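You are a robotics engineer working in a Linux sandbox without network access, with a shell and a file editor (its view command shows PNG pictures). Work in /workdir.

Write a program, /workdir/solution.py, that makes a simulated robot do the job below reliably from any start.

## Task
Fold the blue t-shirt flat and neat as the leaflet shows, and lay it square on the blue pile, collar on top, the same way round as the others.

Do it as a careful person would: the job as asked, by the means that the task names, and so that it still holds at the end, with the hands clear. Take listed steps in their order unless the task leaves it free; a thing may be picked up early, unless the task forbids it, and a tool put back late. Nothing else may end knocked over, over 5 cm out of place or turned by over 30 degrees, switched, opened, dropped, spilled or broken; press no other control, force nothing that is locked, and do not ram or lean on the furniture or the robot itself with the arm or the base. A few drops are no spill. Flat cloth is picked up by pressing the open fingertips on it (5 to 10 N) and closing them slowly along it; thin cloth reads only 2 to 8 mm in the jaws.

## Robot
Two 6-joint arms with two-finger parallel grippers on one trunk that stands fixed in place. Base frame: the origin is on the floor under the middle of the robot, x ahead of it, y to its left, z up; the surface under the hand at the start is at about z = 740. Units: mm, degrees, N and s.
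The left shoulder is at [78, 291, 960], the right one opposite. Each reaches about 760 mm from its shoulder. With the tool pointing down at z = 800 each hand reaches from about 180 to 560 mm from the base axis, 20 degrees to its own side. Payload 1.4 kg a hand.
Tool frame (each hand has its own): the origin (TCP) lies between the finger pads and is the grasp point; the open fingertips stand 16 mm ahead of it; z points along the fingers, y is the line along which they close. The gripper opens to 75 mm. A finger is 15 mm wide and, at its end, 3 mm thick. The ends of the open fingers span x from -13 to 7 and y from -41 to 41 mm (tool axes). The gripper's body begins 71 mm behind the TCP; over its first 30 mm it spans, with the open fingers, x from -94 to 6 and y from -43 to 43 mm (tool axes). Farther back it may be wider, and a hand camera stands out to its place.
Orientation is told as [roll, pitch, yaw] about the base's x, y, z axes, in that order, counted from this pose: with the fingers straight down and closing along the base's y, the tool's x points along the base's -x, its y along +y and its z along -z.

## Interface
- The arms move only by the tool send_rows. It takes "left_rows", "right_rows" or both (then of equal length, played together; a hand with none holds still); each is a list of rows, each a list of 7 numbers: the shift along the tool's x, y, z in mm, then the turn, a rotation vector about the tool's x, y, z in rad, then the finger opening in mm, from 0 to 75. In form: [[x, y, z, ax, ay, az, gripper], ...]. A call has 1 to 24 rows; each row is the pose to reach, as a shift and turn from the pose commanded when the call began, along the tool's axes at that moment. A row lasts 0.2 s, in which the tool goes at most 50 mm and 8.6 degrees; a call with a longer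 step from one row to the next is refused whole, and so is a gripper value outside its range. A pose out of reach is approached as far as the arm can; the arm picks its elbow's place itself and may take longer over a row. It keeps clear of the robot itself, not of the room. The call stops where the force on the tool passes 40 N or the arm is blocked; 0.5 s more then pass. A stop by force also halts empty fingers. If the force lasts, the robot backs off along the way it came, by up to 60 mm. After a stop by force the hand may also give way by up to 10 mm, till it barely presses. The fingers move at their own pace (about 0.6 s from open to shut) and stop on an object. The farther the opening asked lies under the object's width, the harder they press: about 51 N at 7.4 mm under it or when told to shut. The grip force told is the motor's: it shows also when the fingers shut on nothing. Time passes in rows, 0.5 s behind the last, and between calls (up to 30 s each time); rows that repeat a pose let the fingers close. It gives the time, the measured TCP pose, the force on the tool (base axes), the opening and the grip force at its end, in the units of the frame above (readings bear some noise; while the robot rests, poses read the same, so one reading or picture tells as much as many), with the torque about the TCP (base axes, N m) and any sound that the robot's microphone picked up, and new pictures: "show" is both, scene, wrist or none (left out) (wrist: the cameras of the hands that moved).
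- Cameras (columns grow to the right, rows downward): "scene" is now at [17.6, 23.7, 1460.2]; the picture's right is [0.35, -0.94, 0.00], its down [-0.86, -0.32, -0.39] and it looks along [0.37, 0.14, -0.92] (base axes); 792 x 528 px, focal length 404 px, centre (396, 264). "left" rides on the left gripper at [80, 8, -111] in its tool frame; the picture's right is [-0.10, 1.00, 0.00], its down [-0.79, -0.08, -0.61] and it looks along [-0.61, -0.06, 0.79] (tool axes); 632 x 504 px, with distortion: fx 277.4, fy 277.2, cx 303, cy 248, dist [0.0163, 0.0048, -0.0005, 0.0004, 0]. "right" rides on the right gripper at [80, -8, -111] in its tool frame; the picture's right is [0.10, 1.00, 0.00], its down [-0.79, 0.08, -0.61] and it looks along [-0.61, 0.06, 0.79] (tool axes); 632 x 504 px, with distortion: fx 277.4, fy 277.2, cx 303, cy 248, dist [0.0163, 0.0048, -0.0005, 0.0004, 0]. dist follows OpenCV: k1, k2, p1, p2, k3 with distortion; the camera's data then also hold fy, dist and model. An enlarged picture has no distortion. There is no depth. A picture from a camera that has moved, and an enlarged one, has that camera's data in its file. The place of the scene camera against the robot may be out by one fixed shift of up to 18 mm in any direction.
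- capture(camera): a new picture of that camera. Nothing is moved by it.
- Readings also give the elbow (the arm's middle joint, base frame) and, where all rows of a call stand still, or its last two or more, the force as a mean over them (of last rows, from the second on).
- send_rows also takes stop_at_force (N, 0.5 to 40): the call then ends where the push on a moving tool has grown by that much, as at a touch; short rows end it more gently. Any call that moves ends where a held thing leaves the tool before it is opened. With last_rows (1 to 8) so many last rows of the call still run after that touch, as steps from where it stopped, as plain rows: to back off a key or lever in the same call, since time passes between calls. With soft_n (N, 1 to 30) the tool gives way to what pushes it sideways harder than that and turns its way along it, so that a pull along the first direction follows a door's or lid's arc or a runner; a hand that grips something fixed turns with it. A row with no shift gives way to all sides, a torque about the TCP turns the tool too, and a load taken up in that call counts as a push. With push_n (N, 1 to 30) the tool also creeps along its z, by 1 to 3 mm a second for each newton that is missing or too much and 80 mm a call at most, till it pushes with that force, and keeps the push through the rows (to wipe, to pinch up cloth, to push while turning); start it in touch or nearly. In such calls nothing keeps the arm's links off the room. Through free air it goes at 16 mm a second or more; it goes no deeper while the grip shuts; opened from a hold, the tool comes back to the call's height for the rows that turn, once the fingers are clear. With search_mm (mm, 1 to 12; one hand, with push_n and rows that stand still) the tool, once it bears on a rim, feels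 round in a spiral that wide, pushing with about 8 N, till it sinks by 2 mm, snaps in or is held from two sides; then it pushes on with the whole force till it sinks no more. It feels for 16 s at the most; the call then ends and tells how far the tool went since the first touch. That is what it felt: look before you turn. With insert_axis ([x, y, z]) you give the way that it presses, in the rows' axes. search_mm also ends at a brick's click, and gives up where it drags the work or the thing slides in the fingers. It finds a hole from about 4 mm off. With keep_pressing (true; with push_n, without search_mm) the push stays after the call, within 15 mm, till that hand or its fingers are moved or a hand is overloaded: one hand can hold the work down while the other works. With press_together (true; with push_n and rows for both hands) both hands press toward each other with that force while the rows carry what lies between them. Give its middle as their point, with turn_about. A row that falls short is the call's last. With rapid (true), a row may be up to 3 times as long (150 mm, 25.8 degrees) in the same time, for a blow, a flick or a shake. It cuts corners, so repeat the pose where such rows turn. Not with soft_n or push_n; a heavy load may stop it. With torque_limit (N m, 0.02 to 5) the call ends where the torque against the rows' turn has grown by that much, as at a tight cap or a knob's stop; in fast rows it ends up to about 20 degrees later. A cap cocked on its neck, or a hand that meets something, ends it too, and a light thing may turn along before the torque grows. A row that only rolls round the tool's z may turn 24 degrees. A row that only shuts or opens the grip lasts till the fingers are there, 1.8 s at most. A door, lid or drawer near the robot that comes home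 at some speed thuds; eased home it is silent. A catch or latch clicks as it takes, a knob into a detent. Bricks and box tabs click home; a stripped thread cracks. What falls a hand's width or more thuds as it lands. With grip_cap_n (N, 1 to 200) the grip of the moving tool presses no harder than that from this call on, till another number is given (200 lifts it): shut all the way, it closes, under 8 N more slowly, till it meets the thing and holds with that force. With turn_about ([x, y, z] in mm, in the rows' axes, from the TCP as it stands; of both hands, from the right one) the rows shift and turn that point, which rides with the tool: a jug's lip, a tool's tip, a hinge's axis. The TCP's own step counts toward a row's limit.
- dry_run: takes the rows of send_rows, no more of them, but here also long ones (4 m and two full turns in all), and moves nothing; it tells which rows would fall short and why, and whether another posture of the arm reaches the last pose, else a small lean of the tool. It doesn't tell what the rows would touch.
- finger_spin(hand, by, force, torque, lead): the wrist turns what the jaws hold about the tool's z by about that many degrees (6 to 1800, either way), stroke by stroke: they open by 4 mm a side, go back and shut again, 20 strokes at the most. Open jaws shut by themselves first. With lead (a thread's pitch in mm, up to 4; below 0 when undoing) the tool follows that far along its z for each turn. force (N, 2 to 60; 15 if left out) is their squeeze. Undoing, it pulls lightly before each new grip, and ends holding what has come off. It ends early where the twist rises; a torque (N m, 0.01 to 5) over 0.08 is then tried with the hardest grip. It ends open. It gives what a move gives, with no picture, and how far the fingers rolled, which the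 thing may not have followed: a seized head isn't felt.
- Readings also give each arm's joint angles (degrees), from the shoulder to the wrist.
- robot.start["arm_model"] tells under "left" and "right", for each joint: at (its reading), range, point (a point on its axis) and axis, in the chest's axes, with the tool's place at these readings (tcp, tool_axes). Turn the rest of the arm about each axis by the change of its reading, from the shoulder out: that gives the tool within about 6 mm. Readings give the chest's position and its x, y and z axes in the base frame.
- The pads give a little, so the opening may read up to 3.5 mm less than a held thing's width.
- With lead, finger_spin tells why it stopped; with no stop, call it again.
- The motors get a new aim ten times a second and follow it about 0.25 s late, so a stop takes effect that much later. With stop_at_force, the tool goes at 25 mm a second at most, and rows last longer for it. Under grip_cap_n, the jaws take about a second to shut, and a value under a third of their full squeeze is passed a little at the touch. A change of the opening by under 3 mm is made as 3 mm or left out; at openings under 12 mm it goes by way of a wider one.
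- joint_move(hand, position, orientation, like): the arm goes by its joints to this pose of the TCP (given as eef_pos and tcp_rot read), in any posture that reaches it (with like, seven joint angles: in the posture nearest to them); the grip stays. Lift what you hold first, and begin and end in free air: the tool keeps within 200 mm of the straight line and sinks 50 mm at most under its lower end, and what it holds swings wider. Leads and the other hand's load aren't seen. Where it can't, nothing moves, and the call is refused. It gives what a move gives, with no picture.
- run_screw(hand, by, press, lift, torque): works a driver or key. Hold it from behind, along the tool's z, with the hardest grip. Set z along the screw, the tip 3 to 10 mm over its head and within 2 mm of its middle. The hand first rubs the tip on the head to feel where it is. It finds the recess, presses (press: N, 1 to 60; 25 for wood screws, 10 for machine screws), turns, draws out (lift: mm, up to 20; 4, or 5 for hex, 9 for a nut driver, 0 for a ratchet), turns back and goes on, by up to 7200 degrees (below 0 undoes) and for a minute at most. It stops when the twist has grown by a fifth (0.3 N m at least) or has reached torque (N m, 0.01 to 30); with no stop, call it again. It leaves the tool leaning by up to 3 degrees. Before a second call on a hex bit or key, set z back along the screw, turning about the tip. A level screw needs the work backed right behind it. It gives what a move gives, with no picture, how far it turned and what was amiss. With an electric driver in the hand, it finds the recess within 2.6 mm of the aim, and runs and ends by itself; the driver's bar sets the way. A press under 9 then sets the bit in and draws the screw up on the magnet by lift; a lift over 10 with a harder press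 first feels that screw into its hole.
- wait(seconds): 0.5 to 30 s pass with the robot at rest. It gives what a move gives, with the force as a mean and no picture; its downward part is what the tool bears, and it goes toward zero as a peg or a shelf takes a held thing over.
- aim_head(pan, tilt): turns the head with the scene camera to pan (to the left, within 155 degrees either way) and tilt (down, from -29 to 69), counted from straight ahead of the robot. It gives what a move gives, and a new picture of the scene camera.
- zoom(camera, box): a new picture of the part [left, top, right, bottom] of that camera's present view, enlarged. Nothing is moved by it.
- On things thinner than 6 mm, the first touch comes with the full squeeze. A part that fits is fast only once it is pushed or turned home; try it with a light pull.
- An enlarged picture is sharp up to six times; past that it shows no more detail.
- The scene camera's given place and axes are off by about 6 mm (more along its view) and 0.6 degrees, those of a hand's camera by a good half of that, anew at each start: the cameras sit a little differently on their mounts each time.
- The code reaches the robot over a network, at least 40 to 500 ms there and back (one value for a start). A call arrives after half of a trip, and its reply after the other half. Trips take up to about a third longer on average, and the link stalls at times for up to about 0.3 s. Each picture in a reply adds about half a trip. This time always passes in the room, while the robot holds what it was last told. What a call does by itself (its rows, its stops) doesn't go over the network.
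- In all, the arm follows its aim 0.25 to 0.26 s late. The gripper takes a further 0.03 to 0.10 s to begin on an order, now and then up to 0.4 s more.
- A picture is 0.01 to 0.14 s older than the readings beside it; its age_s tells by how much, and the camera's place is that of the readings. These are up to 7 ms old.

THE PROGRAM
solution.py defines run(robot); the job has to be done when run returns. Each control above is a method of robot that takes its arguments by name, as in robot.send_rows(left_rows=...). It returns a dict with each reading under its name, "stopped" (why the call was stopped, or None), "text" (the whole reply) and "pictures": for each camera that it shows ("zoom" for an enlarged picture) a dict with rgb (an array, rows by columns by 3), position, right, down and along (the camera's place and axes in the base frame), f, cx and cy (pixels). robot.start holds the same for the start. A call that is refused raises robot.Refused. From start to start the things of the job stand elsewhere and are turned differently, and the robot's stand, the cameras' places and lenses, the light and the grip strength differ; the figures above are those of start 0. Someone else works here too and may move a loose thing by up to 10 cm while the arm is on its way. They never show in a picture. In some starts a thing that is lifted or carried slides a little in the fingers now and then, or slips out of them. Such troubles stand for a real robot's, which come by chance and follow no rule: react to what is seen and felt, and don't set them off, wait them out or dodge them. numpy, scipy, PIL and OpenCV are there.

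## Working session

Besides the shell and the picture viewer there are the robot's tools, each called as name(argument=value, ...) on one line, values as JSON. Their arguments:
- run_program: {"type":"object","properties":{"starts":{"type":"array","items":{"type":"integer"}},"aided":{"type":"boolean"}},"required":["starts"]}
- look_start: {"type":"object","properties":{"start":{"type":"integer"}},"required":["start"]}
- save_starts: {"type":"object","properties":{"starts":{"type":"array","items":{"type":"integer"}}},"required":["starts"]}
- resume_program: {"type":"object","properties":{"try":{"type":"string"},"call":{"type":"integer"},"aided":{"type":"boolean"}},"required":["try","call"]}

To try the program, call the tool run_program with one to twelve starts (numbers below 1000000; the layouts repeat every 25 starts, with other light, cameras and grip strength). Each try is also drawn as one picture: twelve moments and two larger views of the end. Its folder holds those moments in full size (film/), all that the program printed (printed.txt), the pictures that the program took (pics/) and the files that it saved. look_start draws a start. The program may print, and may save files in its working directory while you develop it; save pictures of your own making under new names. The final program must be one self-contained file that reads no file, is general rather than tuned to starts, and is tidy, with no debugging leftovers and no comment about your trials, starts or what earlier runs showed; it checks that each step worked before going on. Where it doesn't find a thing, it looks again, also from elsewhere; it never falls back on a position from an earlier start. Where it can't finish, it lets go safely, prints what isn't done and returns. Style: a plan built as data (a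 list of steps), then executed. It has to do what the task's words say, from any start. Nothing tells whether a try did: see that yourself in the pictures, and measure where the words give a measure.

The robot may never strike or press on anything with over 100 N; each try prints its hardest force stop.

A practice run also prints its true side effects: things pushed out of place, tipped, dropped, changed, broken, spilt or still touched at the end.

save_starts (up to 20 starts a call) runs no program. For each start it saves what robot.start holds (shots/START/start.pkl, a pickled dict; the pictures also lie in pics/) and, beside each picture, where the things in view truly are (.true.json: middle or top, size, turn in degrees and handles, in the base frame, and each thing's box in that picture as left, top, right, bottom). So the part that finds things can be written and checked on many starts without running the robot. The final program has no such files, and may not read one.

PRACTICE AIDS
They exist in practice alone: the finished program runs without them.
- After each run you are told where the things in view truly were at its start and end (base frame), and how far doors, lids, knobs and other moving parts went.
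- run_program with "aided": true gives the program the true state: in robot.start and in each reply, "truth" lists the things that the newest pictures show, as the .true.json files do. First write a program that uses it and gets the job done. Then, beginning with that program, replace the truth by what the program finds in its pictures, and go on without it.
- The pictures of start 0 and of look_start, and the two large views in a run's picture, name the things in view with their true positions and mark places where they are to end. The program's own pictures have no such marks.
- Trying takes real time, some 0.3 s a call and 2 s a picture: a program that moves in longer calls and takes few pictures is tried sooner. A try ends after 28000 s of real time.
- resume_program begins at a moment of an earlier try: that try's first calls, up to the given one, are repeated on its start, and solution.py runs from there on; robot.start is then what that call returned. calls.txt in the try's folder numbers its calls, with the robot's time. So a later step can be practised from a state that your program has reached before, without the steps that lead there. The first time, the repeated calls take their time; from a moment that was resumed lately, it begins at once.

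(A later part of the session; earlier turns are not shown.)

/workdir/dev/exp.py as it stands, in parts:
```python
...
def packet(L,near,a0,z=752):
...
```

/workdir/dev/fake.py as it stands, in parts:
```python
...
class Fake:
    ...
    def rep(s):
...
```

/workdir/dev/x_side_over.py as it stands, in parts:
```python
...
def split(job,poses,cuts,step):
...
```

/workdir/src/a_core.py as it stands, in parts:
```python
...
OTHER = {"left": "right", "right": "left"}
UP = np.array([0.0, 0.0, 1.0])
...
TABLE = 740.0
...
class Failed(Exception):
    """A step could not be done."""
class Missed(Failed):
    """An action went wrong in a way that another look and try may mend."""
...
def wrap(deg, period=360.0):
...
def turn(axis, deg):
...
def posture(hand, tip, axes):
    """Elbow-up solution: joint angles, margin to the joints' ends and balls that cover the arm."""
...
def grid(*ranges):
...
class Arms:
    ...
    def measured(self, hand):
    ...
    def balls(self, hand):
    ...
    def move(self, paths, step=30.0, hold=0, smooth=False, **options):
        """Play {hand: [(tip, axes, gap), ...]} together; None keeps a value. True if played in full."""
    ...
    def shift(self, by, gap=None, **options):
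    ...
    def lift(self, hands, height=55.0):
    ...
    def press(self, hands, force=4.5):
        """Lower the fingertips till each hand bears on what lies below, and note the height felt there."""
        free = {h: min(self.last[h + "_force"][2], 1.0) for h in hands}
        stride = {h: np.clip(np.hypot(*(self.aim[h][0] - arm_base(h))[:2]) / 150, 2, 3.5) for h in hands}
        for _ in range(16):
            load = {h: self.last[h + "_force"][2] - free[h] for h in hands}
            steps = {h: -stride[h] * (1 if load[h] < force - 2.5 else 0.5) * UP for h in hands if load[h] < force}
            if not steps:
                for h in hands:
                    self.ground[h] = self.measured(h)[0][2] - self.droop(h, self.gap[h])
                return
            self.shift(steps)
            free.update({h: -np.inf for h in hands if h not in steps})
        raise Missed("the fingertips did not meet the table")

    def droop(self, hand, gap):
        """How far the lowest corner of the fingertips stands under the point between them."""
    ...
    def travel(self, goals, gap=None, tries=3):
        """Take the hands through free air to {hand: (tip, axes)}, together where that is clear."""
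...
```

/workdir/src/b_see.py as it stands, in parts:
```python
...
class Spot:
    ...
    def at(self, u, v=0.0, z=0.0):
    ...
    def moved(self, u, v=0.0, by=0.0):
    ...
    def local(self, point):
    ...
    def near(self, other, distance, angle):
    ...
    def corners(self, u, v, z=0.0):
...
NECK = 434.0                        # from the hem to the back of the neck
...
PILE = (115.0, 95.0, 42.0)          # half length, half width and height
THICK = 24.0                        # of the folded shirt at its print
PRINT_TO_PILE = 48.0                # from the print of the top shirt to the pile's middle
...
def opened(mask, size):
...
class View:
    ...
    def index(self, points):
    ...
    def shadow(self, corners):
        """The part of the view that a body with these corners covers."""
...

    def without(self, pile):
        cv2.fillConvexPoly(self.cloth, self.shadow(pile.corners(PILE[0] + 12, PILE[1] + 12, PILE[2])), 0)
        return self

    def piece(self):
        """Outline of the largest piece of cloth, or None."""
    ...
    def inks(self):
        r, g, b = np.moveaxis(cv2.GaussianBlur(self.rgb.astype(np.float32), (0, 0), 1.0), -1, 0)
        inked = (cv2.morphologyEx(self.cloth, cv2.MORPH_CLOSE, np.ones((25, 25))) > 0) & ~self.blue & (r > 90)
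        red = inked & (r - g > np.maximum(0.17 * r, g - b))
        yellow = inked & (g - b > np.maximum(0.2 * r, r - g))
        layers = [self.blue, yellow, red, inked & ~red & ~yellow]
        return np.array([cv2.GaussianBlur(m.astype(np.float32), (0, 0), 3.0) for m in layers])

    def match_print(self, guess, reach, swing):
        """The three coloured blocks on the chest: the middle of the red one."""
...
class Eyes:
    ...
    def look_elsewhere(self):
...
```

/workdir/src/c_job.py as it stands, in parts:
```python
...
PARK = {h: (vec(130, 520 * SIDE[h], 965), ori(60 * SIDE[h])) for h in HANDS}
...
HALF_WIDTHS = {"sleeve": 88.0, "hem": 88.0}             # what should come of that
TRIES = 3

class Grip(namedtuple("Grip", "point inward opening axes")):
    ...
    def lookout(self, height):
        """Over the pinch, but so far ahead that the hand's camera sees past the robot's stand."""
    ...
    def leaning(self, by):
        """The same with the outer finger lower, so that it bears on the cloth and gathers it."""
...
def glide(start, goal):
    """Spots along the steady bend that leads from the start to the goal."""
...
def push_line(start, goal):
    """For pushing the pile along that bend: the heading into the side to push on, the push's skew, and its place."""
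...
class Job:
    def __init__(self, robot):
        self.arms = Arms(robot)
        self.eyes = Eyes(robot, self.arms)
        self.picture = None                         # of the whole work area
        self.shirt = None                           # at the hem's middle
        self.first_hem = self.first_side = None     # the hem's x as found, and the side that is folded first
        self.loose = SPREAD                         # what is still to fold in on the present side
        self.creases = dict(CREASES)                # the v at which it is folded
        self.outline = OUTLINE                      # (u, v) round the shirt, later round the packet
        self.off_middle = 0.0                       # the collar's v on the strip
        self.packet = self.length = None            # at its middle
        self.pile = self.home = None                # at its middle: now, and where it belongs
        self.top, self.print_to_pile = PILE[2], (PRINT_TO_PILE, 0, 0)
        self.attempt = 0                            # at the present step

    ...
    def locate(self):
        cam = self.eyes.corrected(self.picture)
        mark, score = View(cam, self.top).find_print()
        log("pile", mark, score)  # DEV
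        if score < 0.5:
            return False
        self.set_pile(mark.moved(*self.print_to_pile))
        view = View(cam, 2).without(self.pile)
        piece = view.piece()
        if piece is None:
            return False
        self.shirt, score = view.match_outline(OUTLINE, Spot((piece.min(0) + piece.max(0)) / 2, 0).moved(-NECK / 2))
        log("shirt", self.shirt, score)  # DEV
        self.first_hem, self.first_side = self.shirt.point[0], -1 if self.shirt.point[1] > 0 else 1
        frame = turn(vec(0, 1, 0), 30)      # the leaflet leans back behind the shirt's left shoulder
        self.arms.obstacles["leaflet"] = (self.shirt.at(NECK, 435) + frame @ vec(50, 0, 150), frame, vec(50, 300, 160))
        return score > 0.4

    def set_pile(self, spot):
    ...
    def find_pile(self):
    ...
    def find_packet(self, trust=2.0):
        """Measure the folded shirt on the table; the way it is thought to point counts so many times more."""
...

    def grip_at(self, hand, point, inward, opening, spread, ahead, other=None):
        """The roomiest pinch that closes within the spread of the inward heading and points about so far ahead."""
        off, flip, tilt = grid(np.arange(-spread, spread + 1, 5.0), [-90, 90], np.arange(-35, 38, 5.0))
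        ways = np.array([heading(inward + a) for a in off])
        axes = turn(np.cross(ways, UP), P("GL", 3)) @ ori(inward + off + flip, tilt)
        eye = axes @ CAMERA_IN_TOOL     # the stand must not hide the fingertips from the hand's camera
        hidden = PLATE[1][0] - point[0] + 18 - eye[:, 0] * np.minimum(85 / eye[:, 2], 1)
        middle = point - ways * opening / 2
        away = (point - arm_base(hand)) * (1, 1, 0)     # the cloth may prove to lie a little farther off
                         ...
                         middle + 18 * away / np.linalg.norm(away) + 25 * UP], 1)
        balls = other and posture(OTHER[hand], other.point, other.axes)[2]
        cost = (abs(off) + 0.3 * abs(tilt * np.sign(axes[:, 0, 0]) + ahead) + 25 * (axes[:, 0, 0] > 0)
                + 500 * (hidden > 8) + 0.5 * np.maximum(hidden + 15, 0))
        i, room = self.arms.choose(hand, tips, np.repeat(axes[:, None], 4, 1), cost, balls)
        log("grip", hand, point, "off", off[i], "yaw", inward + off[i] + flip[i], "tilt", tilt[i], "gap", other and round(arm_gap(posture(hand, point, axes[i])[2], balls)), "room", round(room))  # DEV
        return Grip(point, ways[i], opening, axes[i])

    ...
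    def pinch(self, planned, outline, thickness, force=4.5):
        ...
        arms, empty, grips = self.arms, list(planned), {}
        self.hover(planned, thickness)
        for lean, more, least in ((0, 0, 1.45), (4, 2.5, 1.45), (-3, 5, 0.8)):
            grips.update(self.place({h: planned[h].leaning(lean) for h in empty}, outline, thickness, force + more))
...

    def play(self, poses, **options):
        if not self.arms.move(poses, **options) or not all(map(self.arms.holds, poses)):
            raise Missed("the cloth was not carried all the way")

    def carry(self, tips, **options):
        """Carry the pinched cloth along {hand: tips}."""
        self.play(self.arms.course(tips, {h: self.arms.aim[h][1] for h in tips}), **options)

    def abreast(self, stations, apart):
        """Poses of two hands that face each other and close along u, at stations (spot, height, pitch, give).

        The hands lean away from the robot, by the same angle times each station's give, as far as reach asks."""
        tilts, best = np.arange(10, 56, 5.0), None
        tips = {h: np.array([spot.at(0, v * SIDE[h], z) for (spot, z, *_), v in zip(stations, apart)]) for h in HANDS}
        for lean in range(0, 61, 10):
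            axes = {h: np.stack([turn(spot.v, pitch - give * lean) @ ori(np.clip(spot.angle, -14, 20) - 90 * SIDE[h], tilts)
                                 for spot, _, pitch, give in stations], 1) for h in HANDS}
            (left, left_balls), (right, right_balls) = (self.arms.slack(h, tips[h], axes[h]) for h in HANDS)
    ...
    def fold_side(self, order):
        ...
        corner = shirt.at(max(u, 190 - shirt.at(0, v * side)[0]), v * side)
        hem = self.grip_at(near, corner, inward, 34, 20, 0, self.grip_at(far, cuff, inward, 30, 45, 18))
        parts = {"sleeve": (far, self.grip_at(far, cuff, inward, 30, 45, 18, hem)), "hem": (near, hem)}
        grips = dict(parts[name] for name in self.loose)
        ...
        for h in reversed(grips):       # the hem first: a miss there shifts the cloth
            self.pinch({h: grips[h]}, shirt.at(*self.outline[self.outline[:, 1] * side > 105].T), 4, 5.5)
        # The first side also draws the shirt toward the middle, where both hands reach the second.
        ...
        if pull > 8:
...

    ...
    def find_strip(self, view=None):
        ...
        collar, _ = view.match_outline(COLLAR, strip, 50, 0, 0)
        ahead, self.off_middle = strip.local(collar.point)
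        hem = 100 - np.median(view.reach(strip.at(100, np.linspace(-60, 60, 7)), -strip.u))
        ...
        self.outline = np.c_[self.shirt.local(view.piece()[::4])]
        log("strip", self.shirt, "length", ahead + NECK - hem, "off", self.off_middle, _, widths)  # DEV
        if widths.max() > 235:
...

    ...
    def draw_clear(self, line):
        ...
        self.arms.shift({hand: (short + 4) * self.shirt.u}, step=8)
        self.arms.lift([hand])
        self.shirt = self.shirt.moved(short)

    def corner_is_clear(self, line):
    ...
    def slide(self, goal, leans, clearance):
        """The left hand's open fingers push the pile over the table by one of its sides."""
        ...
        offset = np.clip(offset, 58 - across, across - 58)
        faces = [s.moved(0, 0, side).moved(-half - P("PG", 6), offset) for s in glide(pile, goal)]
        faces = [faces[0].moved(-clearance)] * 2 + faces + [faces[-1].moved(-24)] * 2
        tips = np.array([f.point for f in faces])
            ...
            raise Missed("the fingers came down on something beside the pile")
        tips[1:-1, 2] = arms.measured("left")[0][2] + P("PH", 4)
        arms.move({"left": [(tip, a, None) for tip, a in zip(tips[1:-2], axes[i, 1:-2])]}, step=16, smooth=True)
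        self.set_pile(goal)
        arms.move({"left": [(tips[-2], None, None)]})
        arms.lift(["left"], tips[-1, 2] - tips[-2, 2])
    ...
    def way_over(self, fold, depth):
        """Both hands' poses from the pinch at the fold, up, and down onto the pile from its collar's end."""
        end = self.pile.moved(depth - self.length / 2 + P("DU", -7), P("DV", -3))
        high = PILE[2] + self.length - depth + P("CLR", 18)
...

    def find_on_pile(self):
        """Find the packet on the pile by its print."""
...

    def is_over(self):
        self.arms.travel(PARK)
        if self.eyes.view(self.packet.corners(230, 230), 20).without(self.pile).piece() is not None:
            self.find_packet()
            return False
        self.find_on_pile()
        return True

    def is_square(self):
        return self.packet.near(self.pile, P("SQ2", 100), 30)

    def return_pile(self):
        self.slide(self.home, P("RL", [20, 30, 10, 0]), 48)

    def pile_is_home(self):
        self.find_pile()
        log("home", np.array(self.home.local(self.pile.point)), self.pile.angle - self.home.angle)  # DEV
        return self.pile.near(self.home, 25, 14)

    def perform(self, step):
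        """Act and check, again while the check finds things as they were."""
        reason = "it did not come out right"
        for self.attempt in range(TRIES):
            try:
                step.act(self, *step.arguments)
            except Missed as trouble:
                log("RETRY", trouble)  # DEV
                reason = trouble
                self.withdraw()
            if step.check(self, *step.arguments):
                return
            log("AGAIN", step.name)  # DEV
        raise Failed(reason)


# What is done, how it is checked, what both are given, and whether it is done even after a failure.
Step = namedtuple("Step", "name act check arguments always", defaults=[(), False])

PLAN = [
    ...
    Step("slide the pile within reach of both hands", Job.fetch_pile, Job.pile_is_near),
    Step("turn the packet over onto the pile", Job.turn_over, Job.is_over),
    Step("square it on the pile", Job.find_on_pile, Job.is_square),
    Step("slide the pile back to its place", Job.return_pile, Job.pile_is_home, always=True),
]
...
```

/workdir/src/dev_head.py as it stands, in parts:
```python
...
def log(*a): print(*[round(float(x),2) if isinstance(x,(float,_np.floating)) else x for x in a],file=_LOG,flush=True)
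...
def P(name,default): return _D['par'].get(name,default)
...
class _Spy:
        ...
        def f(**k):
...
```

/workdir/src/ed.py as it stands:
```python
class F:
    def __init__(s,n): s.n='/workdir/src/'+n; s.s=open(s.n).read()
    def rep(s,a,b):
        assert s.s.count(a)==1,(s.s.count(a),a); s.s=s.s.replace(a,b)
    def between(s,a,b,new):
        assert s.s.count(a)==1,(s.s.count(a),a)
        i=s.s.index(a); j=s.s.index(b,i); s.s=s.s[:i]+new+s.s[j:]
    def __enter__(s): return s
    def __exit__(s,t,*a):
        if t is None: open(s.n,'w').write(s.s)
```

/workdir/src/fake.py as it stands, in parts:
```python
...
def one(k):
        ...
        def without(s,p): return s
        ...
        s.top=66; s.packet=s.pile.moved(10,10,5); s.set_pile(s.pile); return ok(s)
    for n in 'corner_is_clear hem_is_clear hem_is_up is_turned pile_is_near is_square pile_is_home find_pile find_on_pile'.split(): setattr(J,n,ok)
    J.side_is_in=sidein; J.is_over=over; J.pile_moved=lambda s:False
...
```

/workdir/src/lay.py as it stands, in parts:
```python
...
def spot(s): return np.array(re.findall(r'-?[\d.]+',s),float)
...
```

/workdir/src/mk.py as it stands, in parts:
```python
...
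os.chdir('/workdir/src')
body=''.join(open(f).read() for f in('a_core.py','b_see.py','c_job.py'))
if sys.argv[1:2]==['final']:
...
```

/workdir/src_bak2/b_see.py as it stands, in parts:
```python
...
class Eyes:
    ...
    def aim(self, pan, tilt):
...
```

```bash
cd /workdir; cp -r src src_bak6; cd src; python3 - <<'E'
from ed import F
with F('a_core.py') as f:
    f.rep('''        for _ in range(16):
            load = {h: self.last[h + "_force"][2] - free[h] for h in hands}''','''        for _ in range(24):
            load = {h: self.last[h + "_force"][2] - free[h] for h in hands}''')
    f.rep('''                    self.ground[h] = self.measured(h)[0][2] - self.droop(h, self.gap[h])
                return
''','''                    self.ground[h] = self.measured(h)[0][2] - self.droop(h, self.gap[h])
                if hard := [h for h in hands if self.last[h + "_force"][2] > force + 4.5]:
                    self.shift(dict.fromkeys(hard, 0.8 * UP))
                return
''')
with F('b_see.py') as f:
    f.rep('''        red = inked & (r - g > np.maximum(0.17 * r, g - b))
''','''        glare = (b[inked] > 248).sum() > 600        # an overexposed picture shows red as pink
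        red = inked & (r - g > np.maximum((0.07 if glare else 0.17) * r, (g - b) / 2))
''')
    f.rep('''    def without(self, pile):
        cv2.fillConvexPoly(self.cloth, self.shadow(pile.corners(PILE[0] + 12, PILE[1] + 12, PILE[2])), 0)
        return self
''','''    def without(self, pile, margin=12, low=0, high=PILE[2]):
        cv2.fillConvexPoly(self.cloth, self.shadow(pile.corners(PILE[0] + margin, PILE[1] + margin, high - low) + low * UP), 0)
        return self
''')
with F('c_job.py') as f:
    f.rep('TRIES = 3','TRIES = 4')
    f.rep('self.shirt.at(NECK, 435) + frame','self.shirt.at(NECK - 20, 395) + frame')
    f.rep('''        self.arms.lift([hand])
        self.shirt = self.shirt.moved(short)''','''        self.arms.lift([hand])
        self.arms.shift({hand: -short * self.shirt.u})      # back out from beside the leaflet
        self.shirt = self.shirt.moved(short)''')
    f.rep('((0, 0, 1.45), (4, 2.5, 1.45), (-3, 5, 0.8))','((0, 0, 1.65), (4, 2.5, 1.65), (-3, 5, 0.8))')
    f.between('    def play(self','    def carry(','''    def play(self, poses, **options):
        """Carry the cloth along {hand: poses}. If one hand loses it, the other lays it back or, late on, goes on."""
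        arms = self.arms
        whole = {h: [(*arms.aim[h], None), *path] for h, path in poses.items()}
        played, holding = arms.move(poses, **options), list(filter(arms.holds, poses))
        if len(holding) == len(poses) and played:
            return
        if 0 < len(holding) < len(poses):
            tips = np.array([tip for tip, _, _ in whole[holding[0]]])
            place = np.linalg.norm(tips - arms.aim[holding[0]][0], axis=1).argmin()
            early = place < 0.4 * len(tips) and tips[0, 2] < TABLE + 60
            log("LOST", holding, place, early)  # DEV
            if arms.move({h: path[place::-1] if early else path[place:] for h, path in whole.items()}) and not early:
                return
        raise Missed("the cloth was not carried all the way")

''')
    f.rep('''"hem": (near, hem)}''','''"hem": (near, hem.leaning(P("NL", 4)))}''')
    f.rep('''.T), 4, 5.5)''','''.T), 4, P("NF", 7) if h == near else 5.5)''')
    f.rep('''        faces = [s.moved(0, 0, side).moved(-half - P("PG", 6), offset) for s in glide(pile, goal)]
''','''        way = glide(pile, goal)
        if len(way) > 12 and abs(goal.angle - pile.angle) > 16 and self.attempt < 2:
            way = way[:int(0.6 * len(way)) + 1]     # the pile strays in a long bend: stop for another look
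        faces = [s.moved(0, 0, side).moved(-half - P("PG", 6), offset) for s in way]
''')
    f.rep('''        self.set_pile(goal)
        arms.move({"left": [(tips[-2]''','''        self.set_pile(way[-1])
        arms.move({"left": [(tips[-2]''')
    f.rep('P("PH", 4)','P("PH", 5.5)')
    f.rep('P("DU", -7), P("DV", -3))','P("DU", -7))')
    f.between('    def find_on_pile(self)','    def perform(','''    def is_over(self):
        """Find the packet on the pile by its print, unless it still lies on the table."""
        self.arms.travel(PARK)
        if self.eyes.view(self.packet.corners(230, 230), 20).without(self.pile).piece() is not None:
            self.find_packet()
            return False
        self.top = PILE[2] + THICK
        self.set_pile(self.pile)
        for _ in range(TRIES):
            view = self.eyes.view(self.pile.corners(190, 190), self.top)
            mark, score = view.match_print(self.pile, 90, 40)
            if score > 0.5:
                break
            self.eyes.look_elsewhere()
        else:
            raise Failed("the shirt does not lie face up on the pile")
        self.print_to_pile = (*mark.local(self.pile.point), self.pile.angle - mark.angle)
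        jut = opened(view.without(self.pile).without(self.pile, 25, PILE[2], self.top).cloth, 5)
        jut = jut[view.index(self.pile.at(*grid(range(-180, 181), range(-160, 161))))].sum()
        log("on pile", np.array(self.pile.local(mark.point)), wrap(mark.angle - self.pile.angle), score, "jut", jut)  # DEV
        if jut > 300 or not mark.near(self.pile.moved(-PRINT_TO_PILE), 40, 12):
            raise Failed("the shirt does not lie square on the pile")
        return True

    def return_pile(self):
        def effort(spot):
            _, skew, offset = push_line(self.pile, spot)
            astray = np.linalg.norm(spot.point - self.home.point)
            return np.linalg.norm([skew / 5, offset / 30, astray / 8, (spot.angle - self.home.angle) / 8])
        spots = [self.home.moved(u, 0, by) for u in range(-15, 16, 3) for by in range(-12, 13, 2)]
        self.slide(min(spots, key=effort), P("RL", [20, 30, 10, 0]), 48)

    def pile_is_home(self):
        self.find_pile()
        log("home", np.array(self.home.local(self.pile.point)), self.pile.angle - self.home.angle)  # DEV
        return self.pile.near(self.home, 35, 20)

''')
    f.rep('''    Step("turn the packet over onto the pile", Job.turn_over, Job.is_over),
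    Step("square it on the pile", Job.find_on_pile, Job.is_square),
''','''    Step("turn the packet over and lay it square on the pile", Job.turn_over, Job.is_over),
''')
    f.rep('''        self.off_middle = 0.0                       # the collar's v on the strip
''','')
    f.rep('ahead, self.off_middle = strip.local(collar.point)','ahead, off = strip.local(collar.point)')
    f.rep('"off", self.off_middle,','"off", off,')
E
sed -i "s/ is_square pile_is_home find_pile find_on_pile'/ find_pile'/; s/ pile_is_near find_pile'/ find_pile'/" fake.py
python3 - <<'E'
import os; os.chdir('/workdir/src')
s=open('fake.py').read(); print([l for l in s.split('\n') if 'setattr(J,n,ok)' in l])
E
grep -n "STEP 1[01]\|'11'\|11" fin.py fw.py row.py sl.py | cut -c1-160; python3 mk.py; python3 fake.py
```

```text
["    for n in 'corner_is_clear hem_is_clear hem_is_up is_turned find_pile'.split(): setattr(J,n,ok)"]
fin.py:1:"""fin.py RUN [starts]: the packet against the true pile, on landing (9) and at the end (11)"""
fin.py:6:    for n,part in (('9',L.split('STEP 10')[0]),('E',L)):
fin.py:7:        if 'STEP 9' not in L and 'STEP 11' not in L: continue
fin.py:8:        seg=part.split('STEP 9' if n=='9' else 'STEP 11')[-1]; pl=re.findall(TP,seg); tr=re.findall(TR,seg)
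fw.py:8:    s7=L.split('STEP 7')[1].split('STEP 8')[0]; s9=L.split('STEP 9')[1].split('STEP 10')[0]
0 t 253 cpu 2 {} {'4course': -1.0}
1 t 301 cpu 3 {('left joint', 50): -5.2} {}
2 t 331 cpu 3 {('right joint', 70): -7.7} {'2course': -8.0}
3 t 308 cpu 3 {('left joint', 50): -5.2} {}
4 t 269 cpu 3 {('left joint', 50): -3.9, ('left joint', 60): -7.4} {}
5 t 267 cpu 2 {('left joint', 50): -1.0} {}
6 t 288 cpu 3 {('left joint', 70): -7.8} {}
7 t 291 cpu 3 {('right joint', 70): -7.5, ('right joint', 80): -0.8} {'2grip': -3.0, '2course': -7.0, '4travel': -1.26}
8 t 295 cpu 2 {} {'9abreast': -2.0}
9 t 326 cpu 3 {('left joint', 70): -7.7, ('left joint', 80): -4.8} {}
10 t 276 cpu 2 {('arms', 10): -12.0, ('left joint', 50): -1.2, ('left joint', 60): -8.1, ('arms', 60): -1.0} {'2travel': -6.98, '2course': -1.0, '4travel': -4.25, '5drag': -3.39}
11 t 265 cpu 2 {('left joint', 50): -5.2} {}
12 t 291 cpu 2 {} {'9abreast': -2.0}
13 t 292 cpu 3 {('right joint', 70): -3.9, ('right joint', 80): -7.6} {'2course': -6.0}
14 t 250 cpu 2 {} {'9abreast': -2.0}
15 t 269 cpu 2 {('left joint', 50): -7.6} {}
16 t 284 cpu 2 {('left joint', 50): -4.3, ('arms', 50): -0.8} {'4travel': -4.21}
17 t 247 cpu 2 {} {}
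18 t 311 cpu 3 {('right joint', 50): -8.1, ('right joint', 60): -0.6} {'2travel': -2.03}
19 t 335 cpu 3 {('left joint', 70): -7.8, ('left joint', 80): -7.8} {}
20 t 287 cpu 2 {('left joint', 70): -7.8, ('left joint', 80): -4.9} {'2travel': -9.71}
21 t 265 cpu 2 {('left joint', 50): -4.3, ('arms', 50): -0.8} {'4travel': -4.21}
22 t 308 cpu 3 {} {'4course': -2.0}
23 t 294 cpu 3 {('left plate', 40): -1.5, ('right joint', 70): -7.9, ('right joint', 80): -7.9} {'2course': -9.0}
24 t 311 cpu 3 {('right joint', 60): -0.6} {}
```

```bash
cd /workdir/src; python3 - <<'E'
from ed import F
with F('c_job.py') as f:
    f.rep('def grip_at(self, hand, point, inward, opening, spread, ahead, other=None):','def grip_at(self, hand, point, inward, opening, lean, spread, ahead, other=None):')
    f.rep('P("GL", 3)','lean')
    f.rep('''hem = self.grip_at(near, corner, inward, 34, 20, 0, self.grip_at(far, cuff, inward, 30, 45, 18))''','''hem = self.grip_at(near, corner, inward, 34, P("NL", 7), 20, 0, self.grip_at(far, cuff, inward, 30, 3, 45, 18))''')
    f.rep('''self.grip_at(far, cuff, inward, 30, 45, 18, hem)), "hem": (near, hem.leaning(P("NL", 4)))}''','''self.grip_at(far, cuff, inward, 30, 3, 45, 18, hem)), "hem": (near, hem)}''')
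E
sed -i "s/is_turned find_pile'/is_turned find_pile'/" fake.py; python3 mk.py; python3 fake.py; sed -n 1,60p ../dev/fake.py | cut -c1-200
```

```text
0 t 260 cpu 2 {} {}
1 t 299 cpu 3 {} {'2grip': -5.0}
2 t 330 cpu 3 {} {'2grip': -4.0, '2course': -8.0}
3 t 307 cpu 3 {} {'2grip': -5.0}
4 t 268 cpu 3 {} {}
5 t 267 cpu 3 {} {}
6 t 287 cpu 3 {} {}
7 t 290 cpu 3 {} {'2grip': -8.0, '2course': -13.0}
8 t 302 cpu 3 {} {'9abreast': -2.0}
9 t 324 cpu 3 {} {'2grip': -4.0}
10 t 277 cpu 3 {('arms', 10): -12.0, ('arms', 60): -1.5} {'2travel': -6.98, '2course': -1.0, '5drag': -3.39}
11 t 264 cpu 2 {} {'2grip': -5.0}
12 t 297 cpu 3 {} {'9abreast': -2.0}
13 t 291 cpu 3 {} {'2grip': -4.0, '2course': -6.0}
14 t 256 cpu 2 {} {'9abreast': -2.0}
15 t 269 cpu 2 {} {'2course': -2.0}
16 t 283 cpu 3 {} {'2grip': -5.0}
17 t 247 cpu 2 {} {'4grip': -6.0}
18 t 310 cpu 3 {} {'4course': -1.0}
19 t 335 cpu 3 {} {'2course': -3.0}
20 t 287 cpu 3 {} {'2grip': -1.0, '2course': -3.0}
21 t 264 cpu 2 {} {'2grip': -6.0}
22 t 307 cpu 3 {} {'4grip': -1.0}
23 t 291 cpu 3 {('left plate', 40): -1.5} {'2grip': -4.0, '2course': -9.0}
24 t 311 cpu 3 {} {}
import pickle,json,numpy as np,sys
from scipy.spatial.transform import Rotation as Ro
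D=np.diag([-1.,1,-1])
class Fake:
    class Refused(Exception): pass
    def __init__(s,k,G):
        s.G=G; s.start=pickle.load(open(f'/workdir/shots/{k}/start.pkl','rb'))
        s.T=[t for c in['scene','left','right'] for t in json.load(open(f'/workdir/shots/{k}/pics/000_{c}.true.json'))['things']]
        s.start['truth']=s.T; s.t=0; s.gap={h:75 for h in('left','right')}; s.bad={}
        s.c={h:(np.array(s.start[h+'_eef_pos']),Ro.from_euler('xyz',s.start[h+'_tcp_rot'],degrees=True).as_matrix()@D) for h in('left','right')}
    def rep(s):
        r=dict(s.start); r['text']=''; r['clock']=round(s.t,1)
        for h,(p,R) in s.c.items():
            pen=max(0,(800 if s.G['_D'].get('name','').startswith('square') else 742)-(p+16*R[:,2])[2]); r[h+'_eef_pos']=list(p+[0,0,pen*.8]); r[h+'_tcp_rot']=list(Ro.from_matrix(R@D).as_euler('xyz',d
            r[h+'_force']=[0,0,round(pen*1.3,1)]; r[h+'_finger_gap']=max(3,s.gap[h]); r[h+'_mean force']=r[h+'_force']
        return r
    def send_rows(s,left_rows=None,right_rows=None,**k):
        c0=dict(s.c); rows={h:r for h,r in(('left',left_rows),('right',right_rows)) if r}; n=len(list(rows.values())[0]); assert n<=24
        for i in range(n):
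            for h,r in rows.items():
                p0,R0=c0[h]; p=p0+R0@r[i][:3]; R=R0@Ro.from_rotvec(r[i][3:6]).as_matrix()
                assert np.linalg.norm(p-s.c[h][0])<=50 and s.G['angle_between'](R,s.c[h][1])<=8.6,(np.linalg.norm(p-s.c[h][0]),s.G['angle_between'](R,s.c[h][1]))
                s.c[h]=(p,R); s.gap[h]=r[i][6]
            P={h:s.G['posture'](h,p+16*R[:,2],R) for h,(p,R) in s.c.items()}; rad=s.G['RADII']
            chk={'arms':s.G['arm_gap'](P['left'][2],P['right'][2])-5}
            for h in P:
                chk[h+' joint']=P[h][1]; chk[h+' plate']=(s.G['box_gap'](P[h][2][8:],*s.G['PLATE'])-rad[8:]).min()-5; chk[h+' table']=(P[h][2][8:-1,2]-rad[8:-1]).min()-740
            for t in s.T:
                if 'shirt' in t['name'] or 'size' not in t or 'centre' not in t or t['name'] in('table','leaflet'): continue
                hs=np.array(t['size'])/2; Rz=s.G['turn'](s.G['UP'],t.get('yaw',0))
                for h in P:
                    p,R=s.c[h]; tips=np.array([p+R@[0,g*s.gap[h]/2,10] for g in(-1,1)])
                    chk[t['name']+h]=min((s.G['box_gap']((P[h][2][8:]-t['centre'])@Rz,-hs,hs)-rad[8:]).min(),s.G['box_gap']((tips-t['centre'])@Rz,-hs,hs).min()-6)-15
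            for a,v in chk.items():
                if v<0: k=(a,int(s.t//10)*10); s.bad[k]=min(s.bad.get(k,0),round(float(v),1))
            s.t+=.2
        s.t+=.9; return s.rep()
    def __getattr__(s,n): return lambda *a,**k: s.rep()
if __name__=='__main__':
    G={}; exec(compile(open('/workdir/solution.py').read(),'solution.py','exec'),G)
    for k in sys.argv[1:]:
        f=Fake(k,G); import time; t=time.time()
        try: G['run'](f)
        except G['Failed'] as e: print('Failed',e)
        print('start',k,'sim t',round(f.t),'cpu',round(time.time()-t,1),f.bad)
```

```bash
cd /workdir/src; python3 - <<'E'
from ed import F
with F('c_job.py') as f:
    f.rep('def grip_at(self, hand, point, inward, opening, lean, spread, ahead, other=None):','def grip_at(self, hand, point, inward, opening, leans, spread, ahead, other=None):')
    f.rep('''off, flip, tilt = grid(np.arange(-spread, spread + 1, 5.0), [-90, 90], np.arange(-35, 38, 5.0))''','''off, flip, tilt, lean = grid(np.arange(-spread, spread + 1, 5.0), [-90, 90], np.arange(-35, 38, 5.0), leans)''')
    f.rep('turn(np.cross(ways, UP), lean)','turn(np.cross(ways, UP) * lean[:, None], 1)')
    f.rep('''+ 25 * (axes[:, 0, 0] > 0)
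                + 500''','''+ 25 * (axes[:, 0, 0] > 0)
                + 3 * (max(leans) - lean) + 500''')
    f.rep('34, P("NL", 7), 20, 0,','34, P("NL", [3, 5, 7]), 20, 0,')
    f.rep('30, 3, 45, 18))','30, [3], 45, 18))')
    f.rep('30, 3, 45, 18, hem))','30, [3], 45, 18, hem))')
    f.rep('"tilt", tilt[i], "gap"','"tilt", tilt[i], "lean", lean[i], "gap"')
E
python3 mk.py; python3 fake.py; for k in $(seq 0 24); do grep "^grip" /tmp/fk/$k/log.txt | awk '{for(i=1;i<=NF;i++) if($i=="lean") printf "%s ",$(i+1)}' | awk '{printf "%s/%s ",$2,$5}'; done; echo; grep -A12 "STEP 2" /tmp/fk/10/log.txt | cut -c1-150
```

```text
0 t 252 cpu 2 {} {}
1 t 299 cpu 3 {} {}
2 t 329 cpu 3 {} {'2course': -10.0}
3 t 307 cpu 3 {} {}
4 t 267 cpu 3 {} {}
5 t 267 cpu 3 {} {}
6 t 287 cpu 3 {} {}
7 t 289 cpu 3 {('left plate', 40): -3.4} {'2grip': -3.0, '2course': -10.0}
8 t 301 cpu 3 {} {'9abreast': -2.0}
9 t 323 cpu 4 {} {'2course': -7.0}
10 t 277 cpu 3 {('arms', 10): -12.0, ('arms', 60): -1.5} {'2travel': -6.98, '2course': -1.0, '5drag': -3.39}
11 t 264 cpu 3 {} {}
12 t 297 cpu 3 {} {'9abreast': -2.0}
13 t 289 cpu 3 {} {'2course': -8.0}
14 t 256 cpu 3 {} {'9abreast': -2.0}
15 t 268 cpu 3 {} {'2course': -2.0}
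16 t 283 cpu 3 {} {}
17 t 247 cpu 3 {} {}
18 t 310 cpu 3 {} {'4course': -1.0}
19 t 335 cpu 3 {} {'2course': -3.0}
20 t 285 cpu 3 {} {'2travel': -1.4}
21 t 264 cpu 3 {} {}
22 t 307 cpu 3 {} {}
23 t 289 cpu 3 {} {'2course': -10.0}
24 t 311 cpu 3 {} {}
3/3 5/7 3/7 5/7 7/3 7/7 7/7 3/7 5/7 3/7 7/7 5/7 7/7 3/7 7/7 7/3 5/7 7/3 7/7 7/7 3/7 5/7 3/3 3/7 7/7 
STEP 2 fold the first side and sleeve in call 2 t 8.4 layout 10 {} error [  0.    0.  -33.8]
grip left [515.2  89.3 740. ] off 0.0 yaw 3.6 tilt 20.0 lean 3 gap None room 42
grip right [211.6 -23.  740. ] off 0.0 yaw 3.6 tilt -10.0 lean 7 gap 32 room 2
grip left [515.2  89.3 740. ] off 0.0 yaw 3.6 tilt 10.0 lean 3 gap 30 room 2
travel lack 6.98 [('left', 'right')]
  t=12.1 l aim [514.2 104.2 794. ] err [-0.  0.  0.] ori [ 4. 10. -3.] F [0, 0, 0.0] gap 75.0
  t=12.1 r aim [240.5  -6.  794. ] err [ 0. -0. -0.] ori [  2. -10.  -7.] F [0, 0, 0.0] gap 75.0
  t=13.4 r aim [240.5  -6.  766.8] err [ 0. -0. -0.] ori [  2. -10.  -7.] F [0, 0, 0.0] gap 75.0
  t=15.1 r aim [210.5  -6.  753.1] err [ 0. -0. -0.] ori [  2. -10.  -7.] F [0, 0, 0.0] gap 34.0
  t=16.2 r aim [210.5  -6.  750.9] err [ 0. -0. -0.] ori [  2. -10.  -7.] F [0, 0, 0.0] gap 34.0
  t=17.3 r aim [210.5  -6.  748.7] err [ 0. -0. -0.] ori [  2. -10.  -7.] F [0, 0, 0.0] gap 34.0
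  t=18.4 r aim [210.5  -6.  746.5] err [ 0. -0. -0.] ori [  2. -10.  -7.] F [0, 0, 0.0] gap 34.0
  t=19.5 r aim [210.5  -6.  744.3] err [ 0. -0. -0.] ori [  2. -10.  -7.] F [0, 0, 0.0] gap 34.0
```

```bash
cd /workdir/src; python3 - <<'E'
from ed import F
with F('c_job.py') as f:
    f.rep('''balls = other and posture(OTHER[hand], other.point, other.axes)[2]''','''balls = other and posture(OTHER[hand], np.array([other.point] * 2 + [other.lookout(30)] * 2), other.axes)[2]''')
    f.rep('posture(hand, point, axes[i])[2], balls))','posture(hand, point, axes[i])[2], balls[0]))')
E
python3 mk.py; python3 fake.py; for k in 0 4 22 17; do grep "^grip" /tmp/fk/$k/log.txt | awk 'NR%3==2'; done
```

```text
0 t 253 cpu 3 {} {}
1 t 304 cpu 3 {} {'2course': -2.0}
2 t 329 cpu 3 {} {'2grip': -1.0, '2course': -10.0}
3 t 310 cpu 3 {} {'2course': -2.0}
4 t 271 cpu 3 {} {'2course': -1.0}
5 t 272 cpu 3 {} {'4course': -1.0}
6 t 290 cpu 3 {} {'2course': -3.0}
7 t 291 cpu 3 {} {'2grip': -4.0, '2course': -12.0}
8 t 301 cpu 3 {} {'9abreast': -2.0}
9 t 325 cpu 4 {} {'2grip': -1.0, '2course': -7.0}
10 t 279 cpu 3 {} {'2course': -2.0, '5drag': -3.39}
11 t 267 cpu 3 {} {'2course': -2.0}
12 t 296 cpu 3 {} {'9abreast': -2.0}
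13 t 290 cpu 3 {} {'2grip': -1.0, '2course': -8.0}
14 t 255 cpu 3 {} {'9abreast': -2.0}
15 t 268 cpu 3 {} {}
16 t 285 cpu 3 {} {'2course': -2.0}
17 t 247 cpu 3 {} {}
18 t 315 cpu 3 {} {}
19 t 336 cpu 3 {} {'2course': -3.0}
20 t 287 cpu 3 {} {'2course': -3.0}
21 t 267 cpu 3 {} {'2course': -2.0}
22 t 309 cpu 3 {} {}
23 t 291 cpu 3 {} {'2grip': -1.0, '2course': -10.0}
24 t 312 cpu 3 {} {}
grip left [285.4 -97.5 740. ] off 10.0 yaw 15.4 tilt 0.0 lean 5 gap 52 room 1
grip right [256.2 105.6 740. ] off -15.0 yaw -9.6 tilt -10.0 lean 3 gap 49 room 4
grip right [237.6  -4.3 740. ] off 5.0 yaw 4.3 tilt -10.0 lean 7 gap 31 room 1
grip left [ 226.2 -117.3  740. ] off 5.0 yaw 4.3 tilt -10.0 lean 3 gap 45 room 3
grip left [267.2 -83.  740. ] off 10.0 yaw 10.1 tilt -5.0 lean 7 gap 52 room 1
grip right [256.9 106.1 740. ] off -10.0 yaw -9.9 tilt -10.0 lean 3 gap 47 room 3
grip left [280.9 -70.7 740. ] off 0.0 yaw -2.2 tilt -5.0 lean 7 gap 49 room 5
grip right [277.6 104.6 740. ] off -10.0 yaw -12.2 tilt -5.0 lean 3 gap 61 room 2
```

```bash
cd /workdir/src; sed -i "s/'STEP 11'/'STEP 10'/g" fin.py; python3 mk.py
```

```text
(no output)
```

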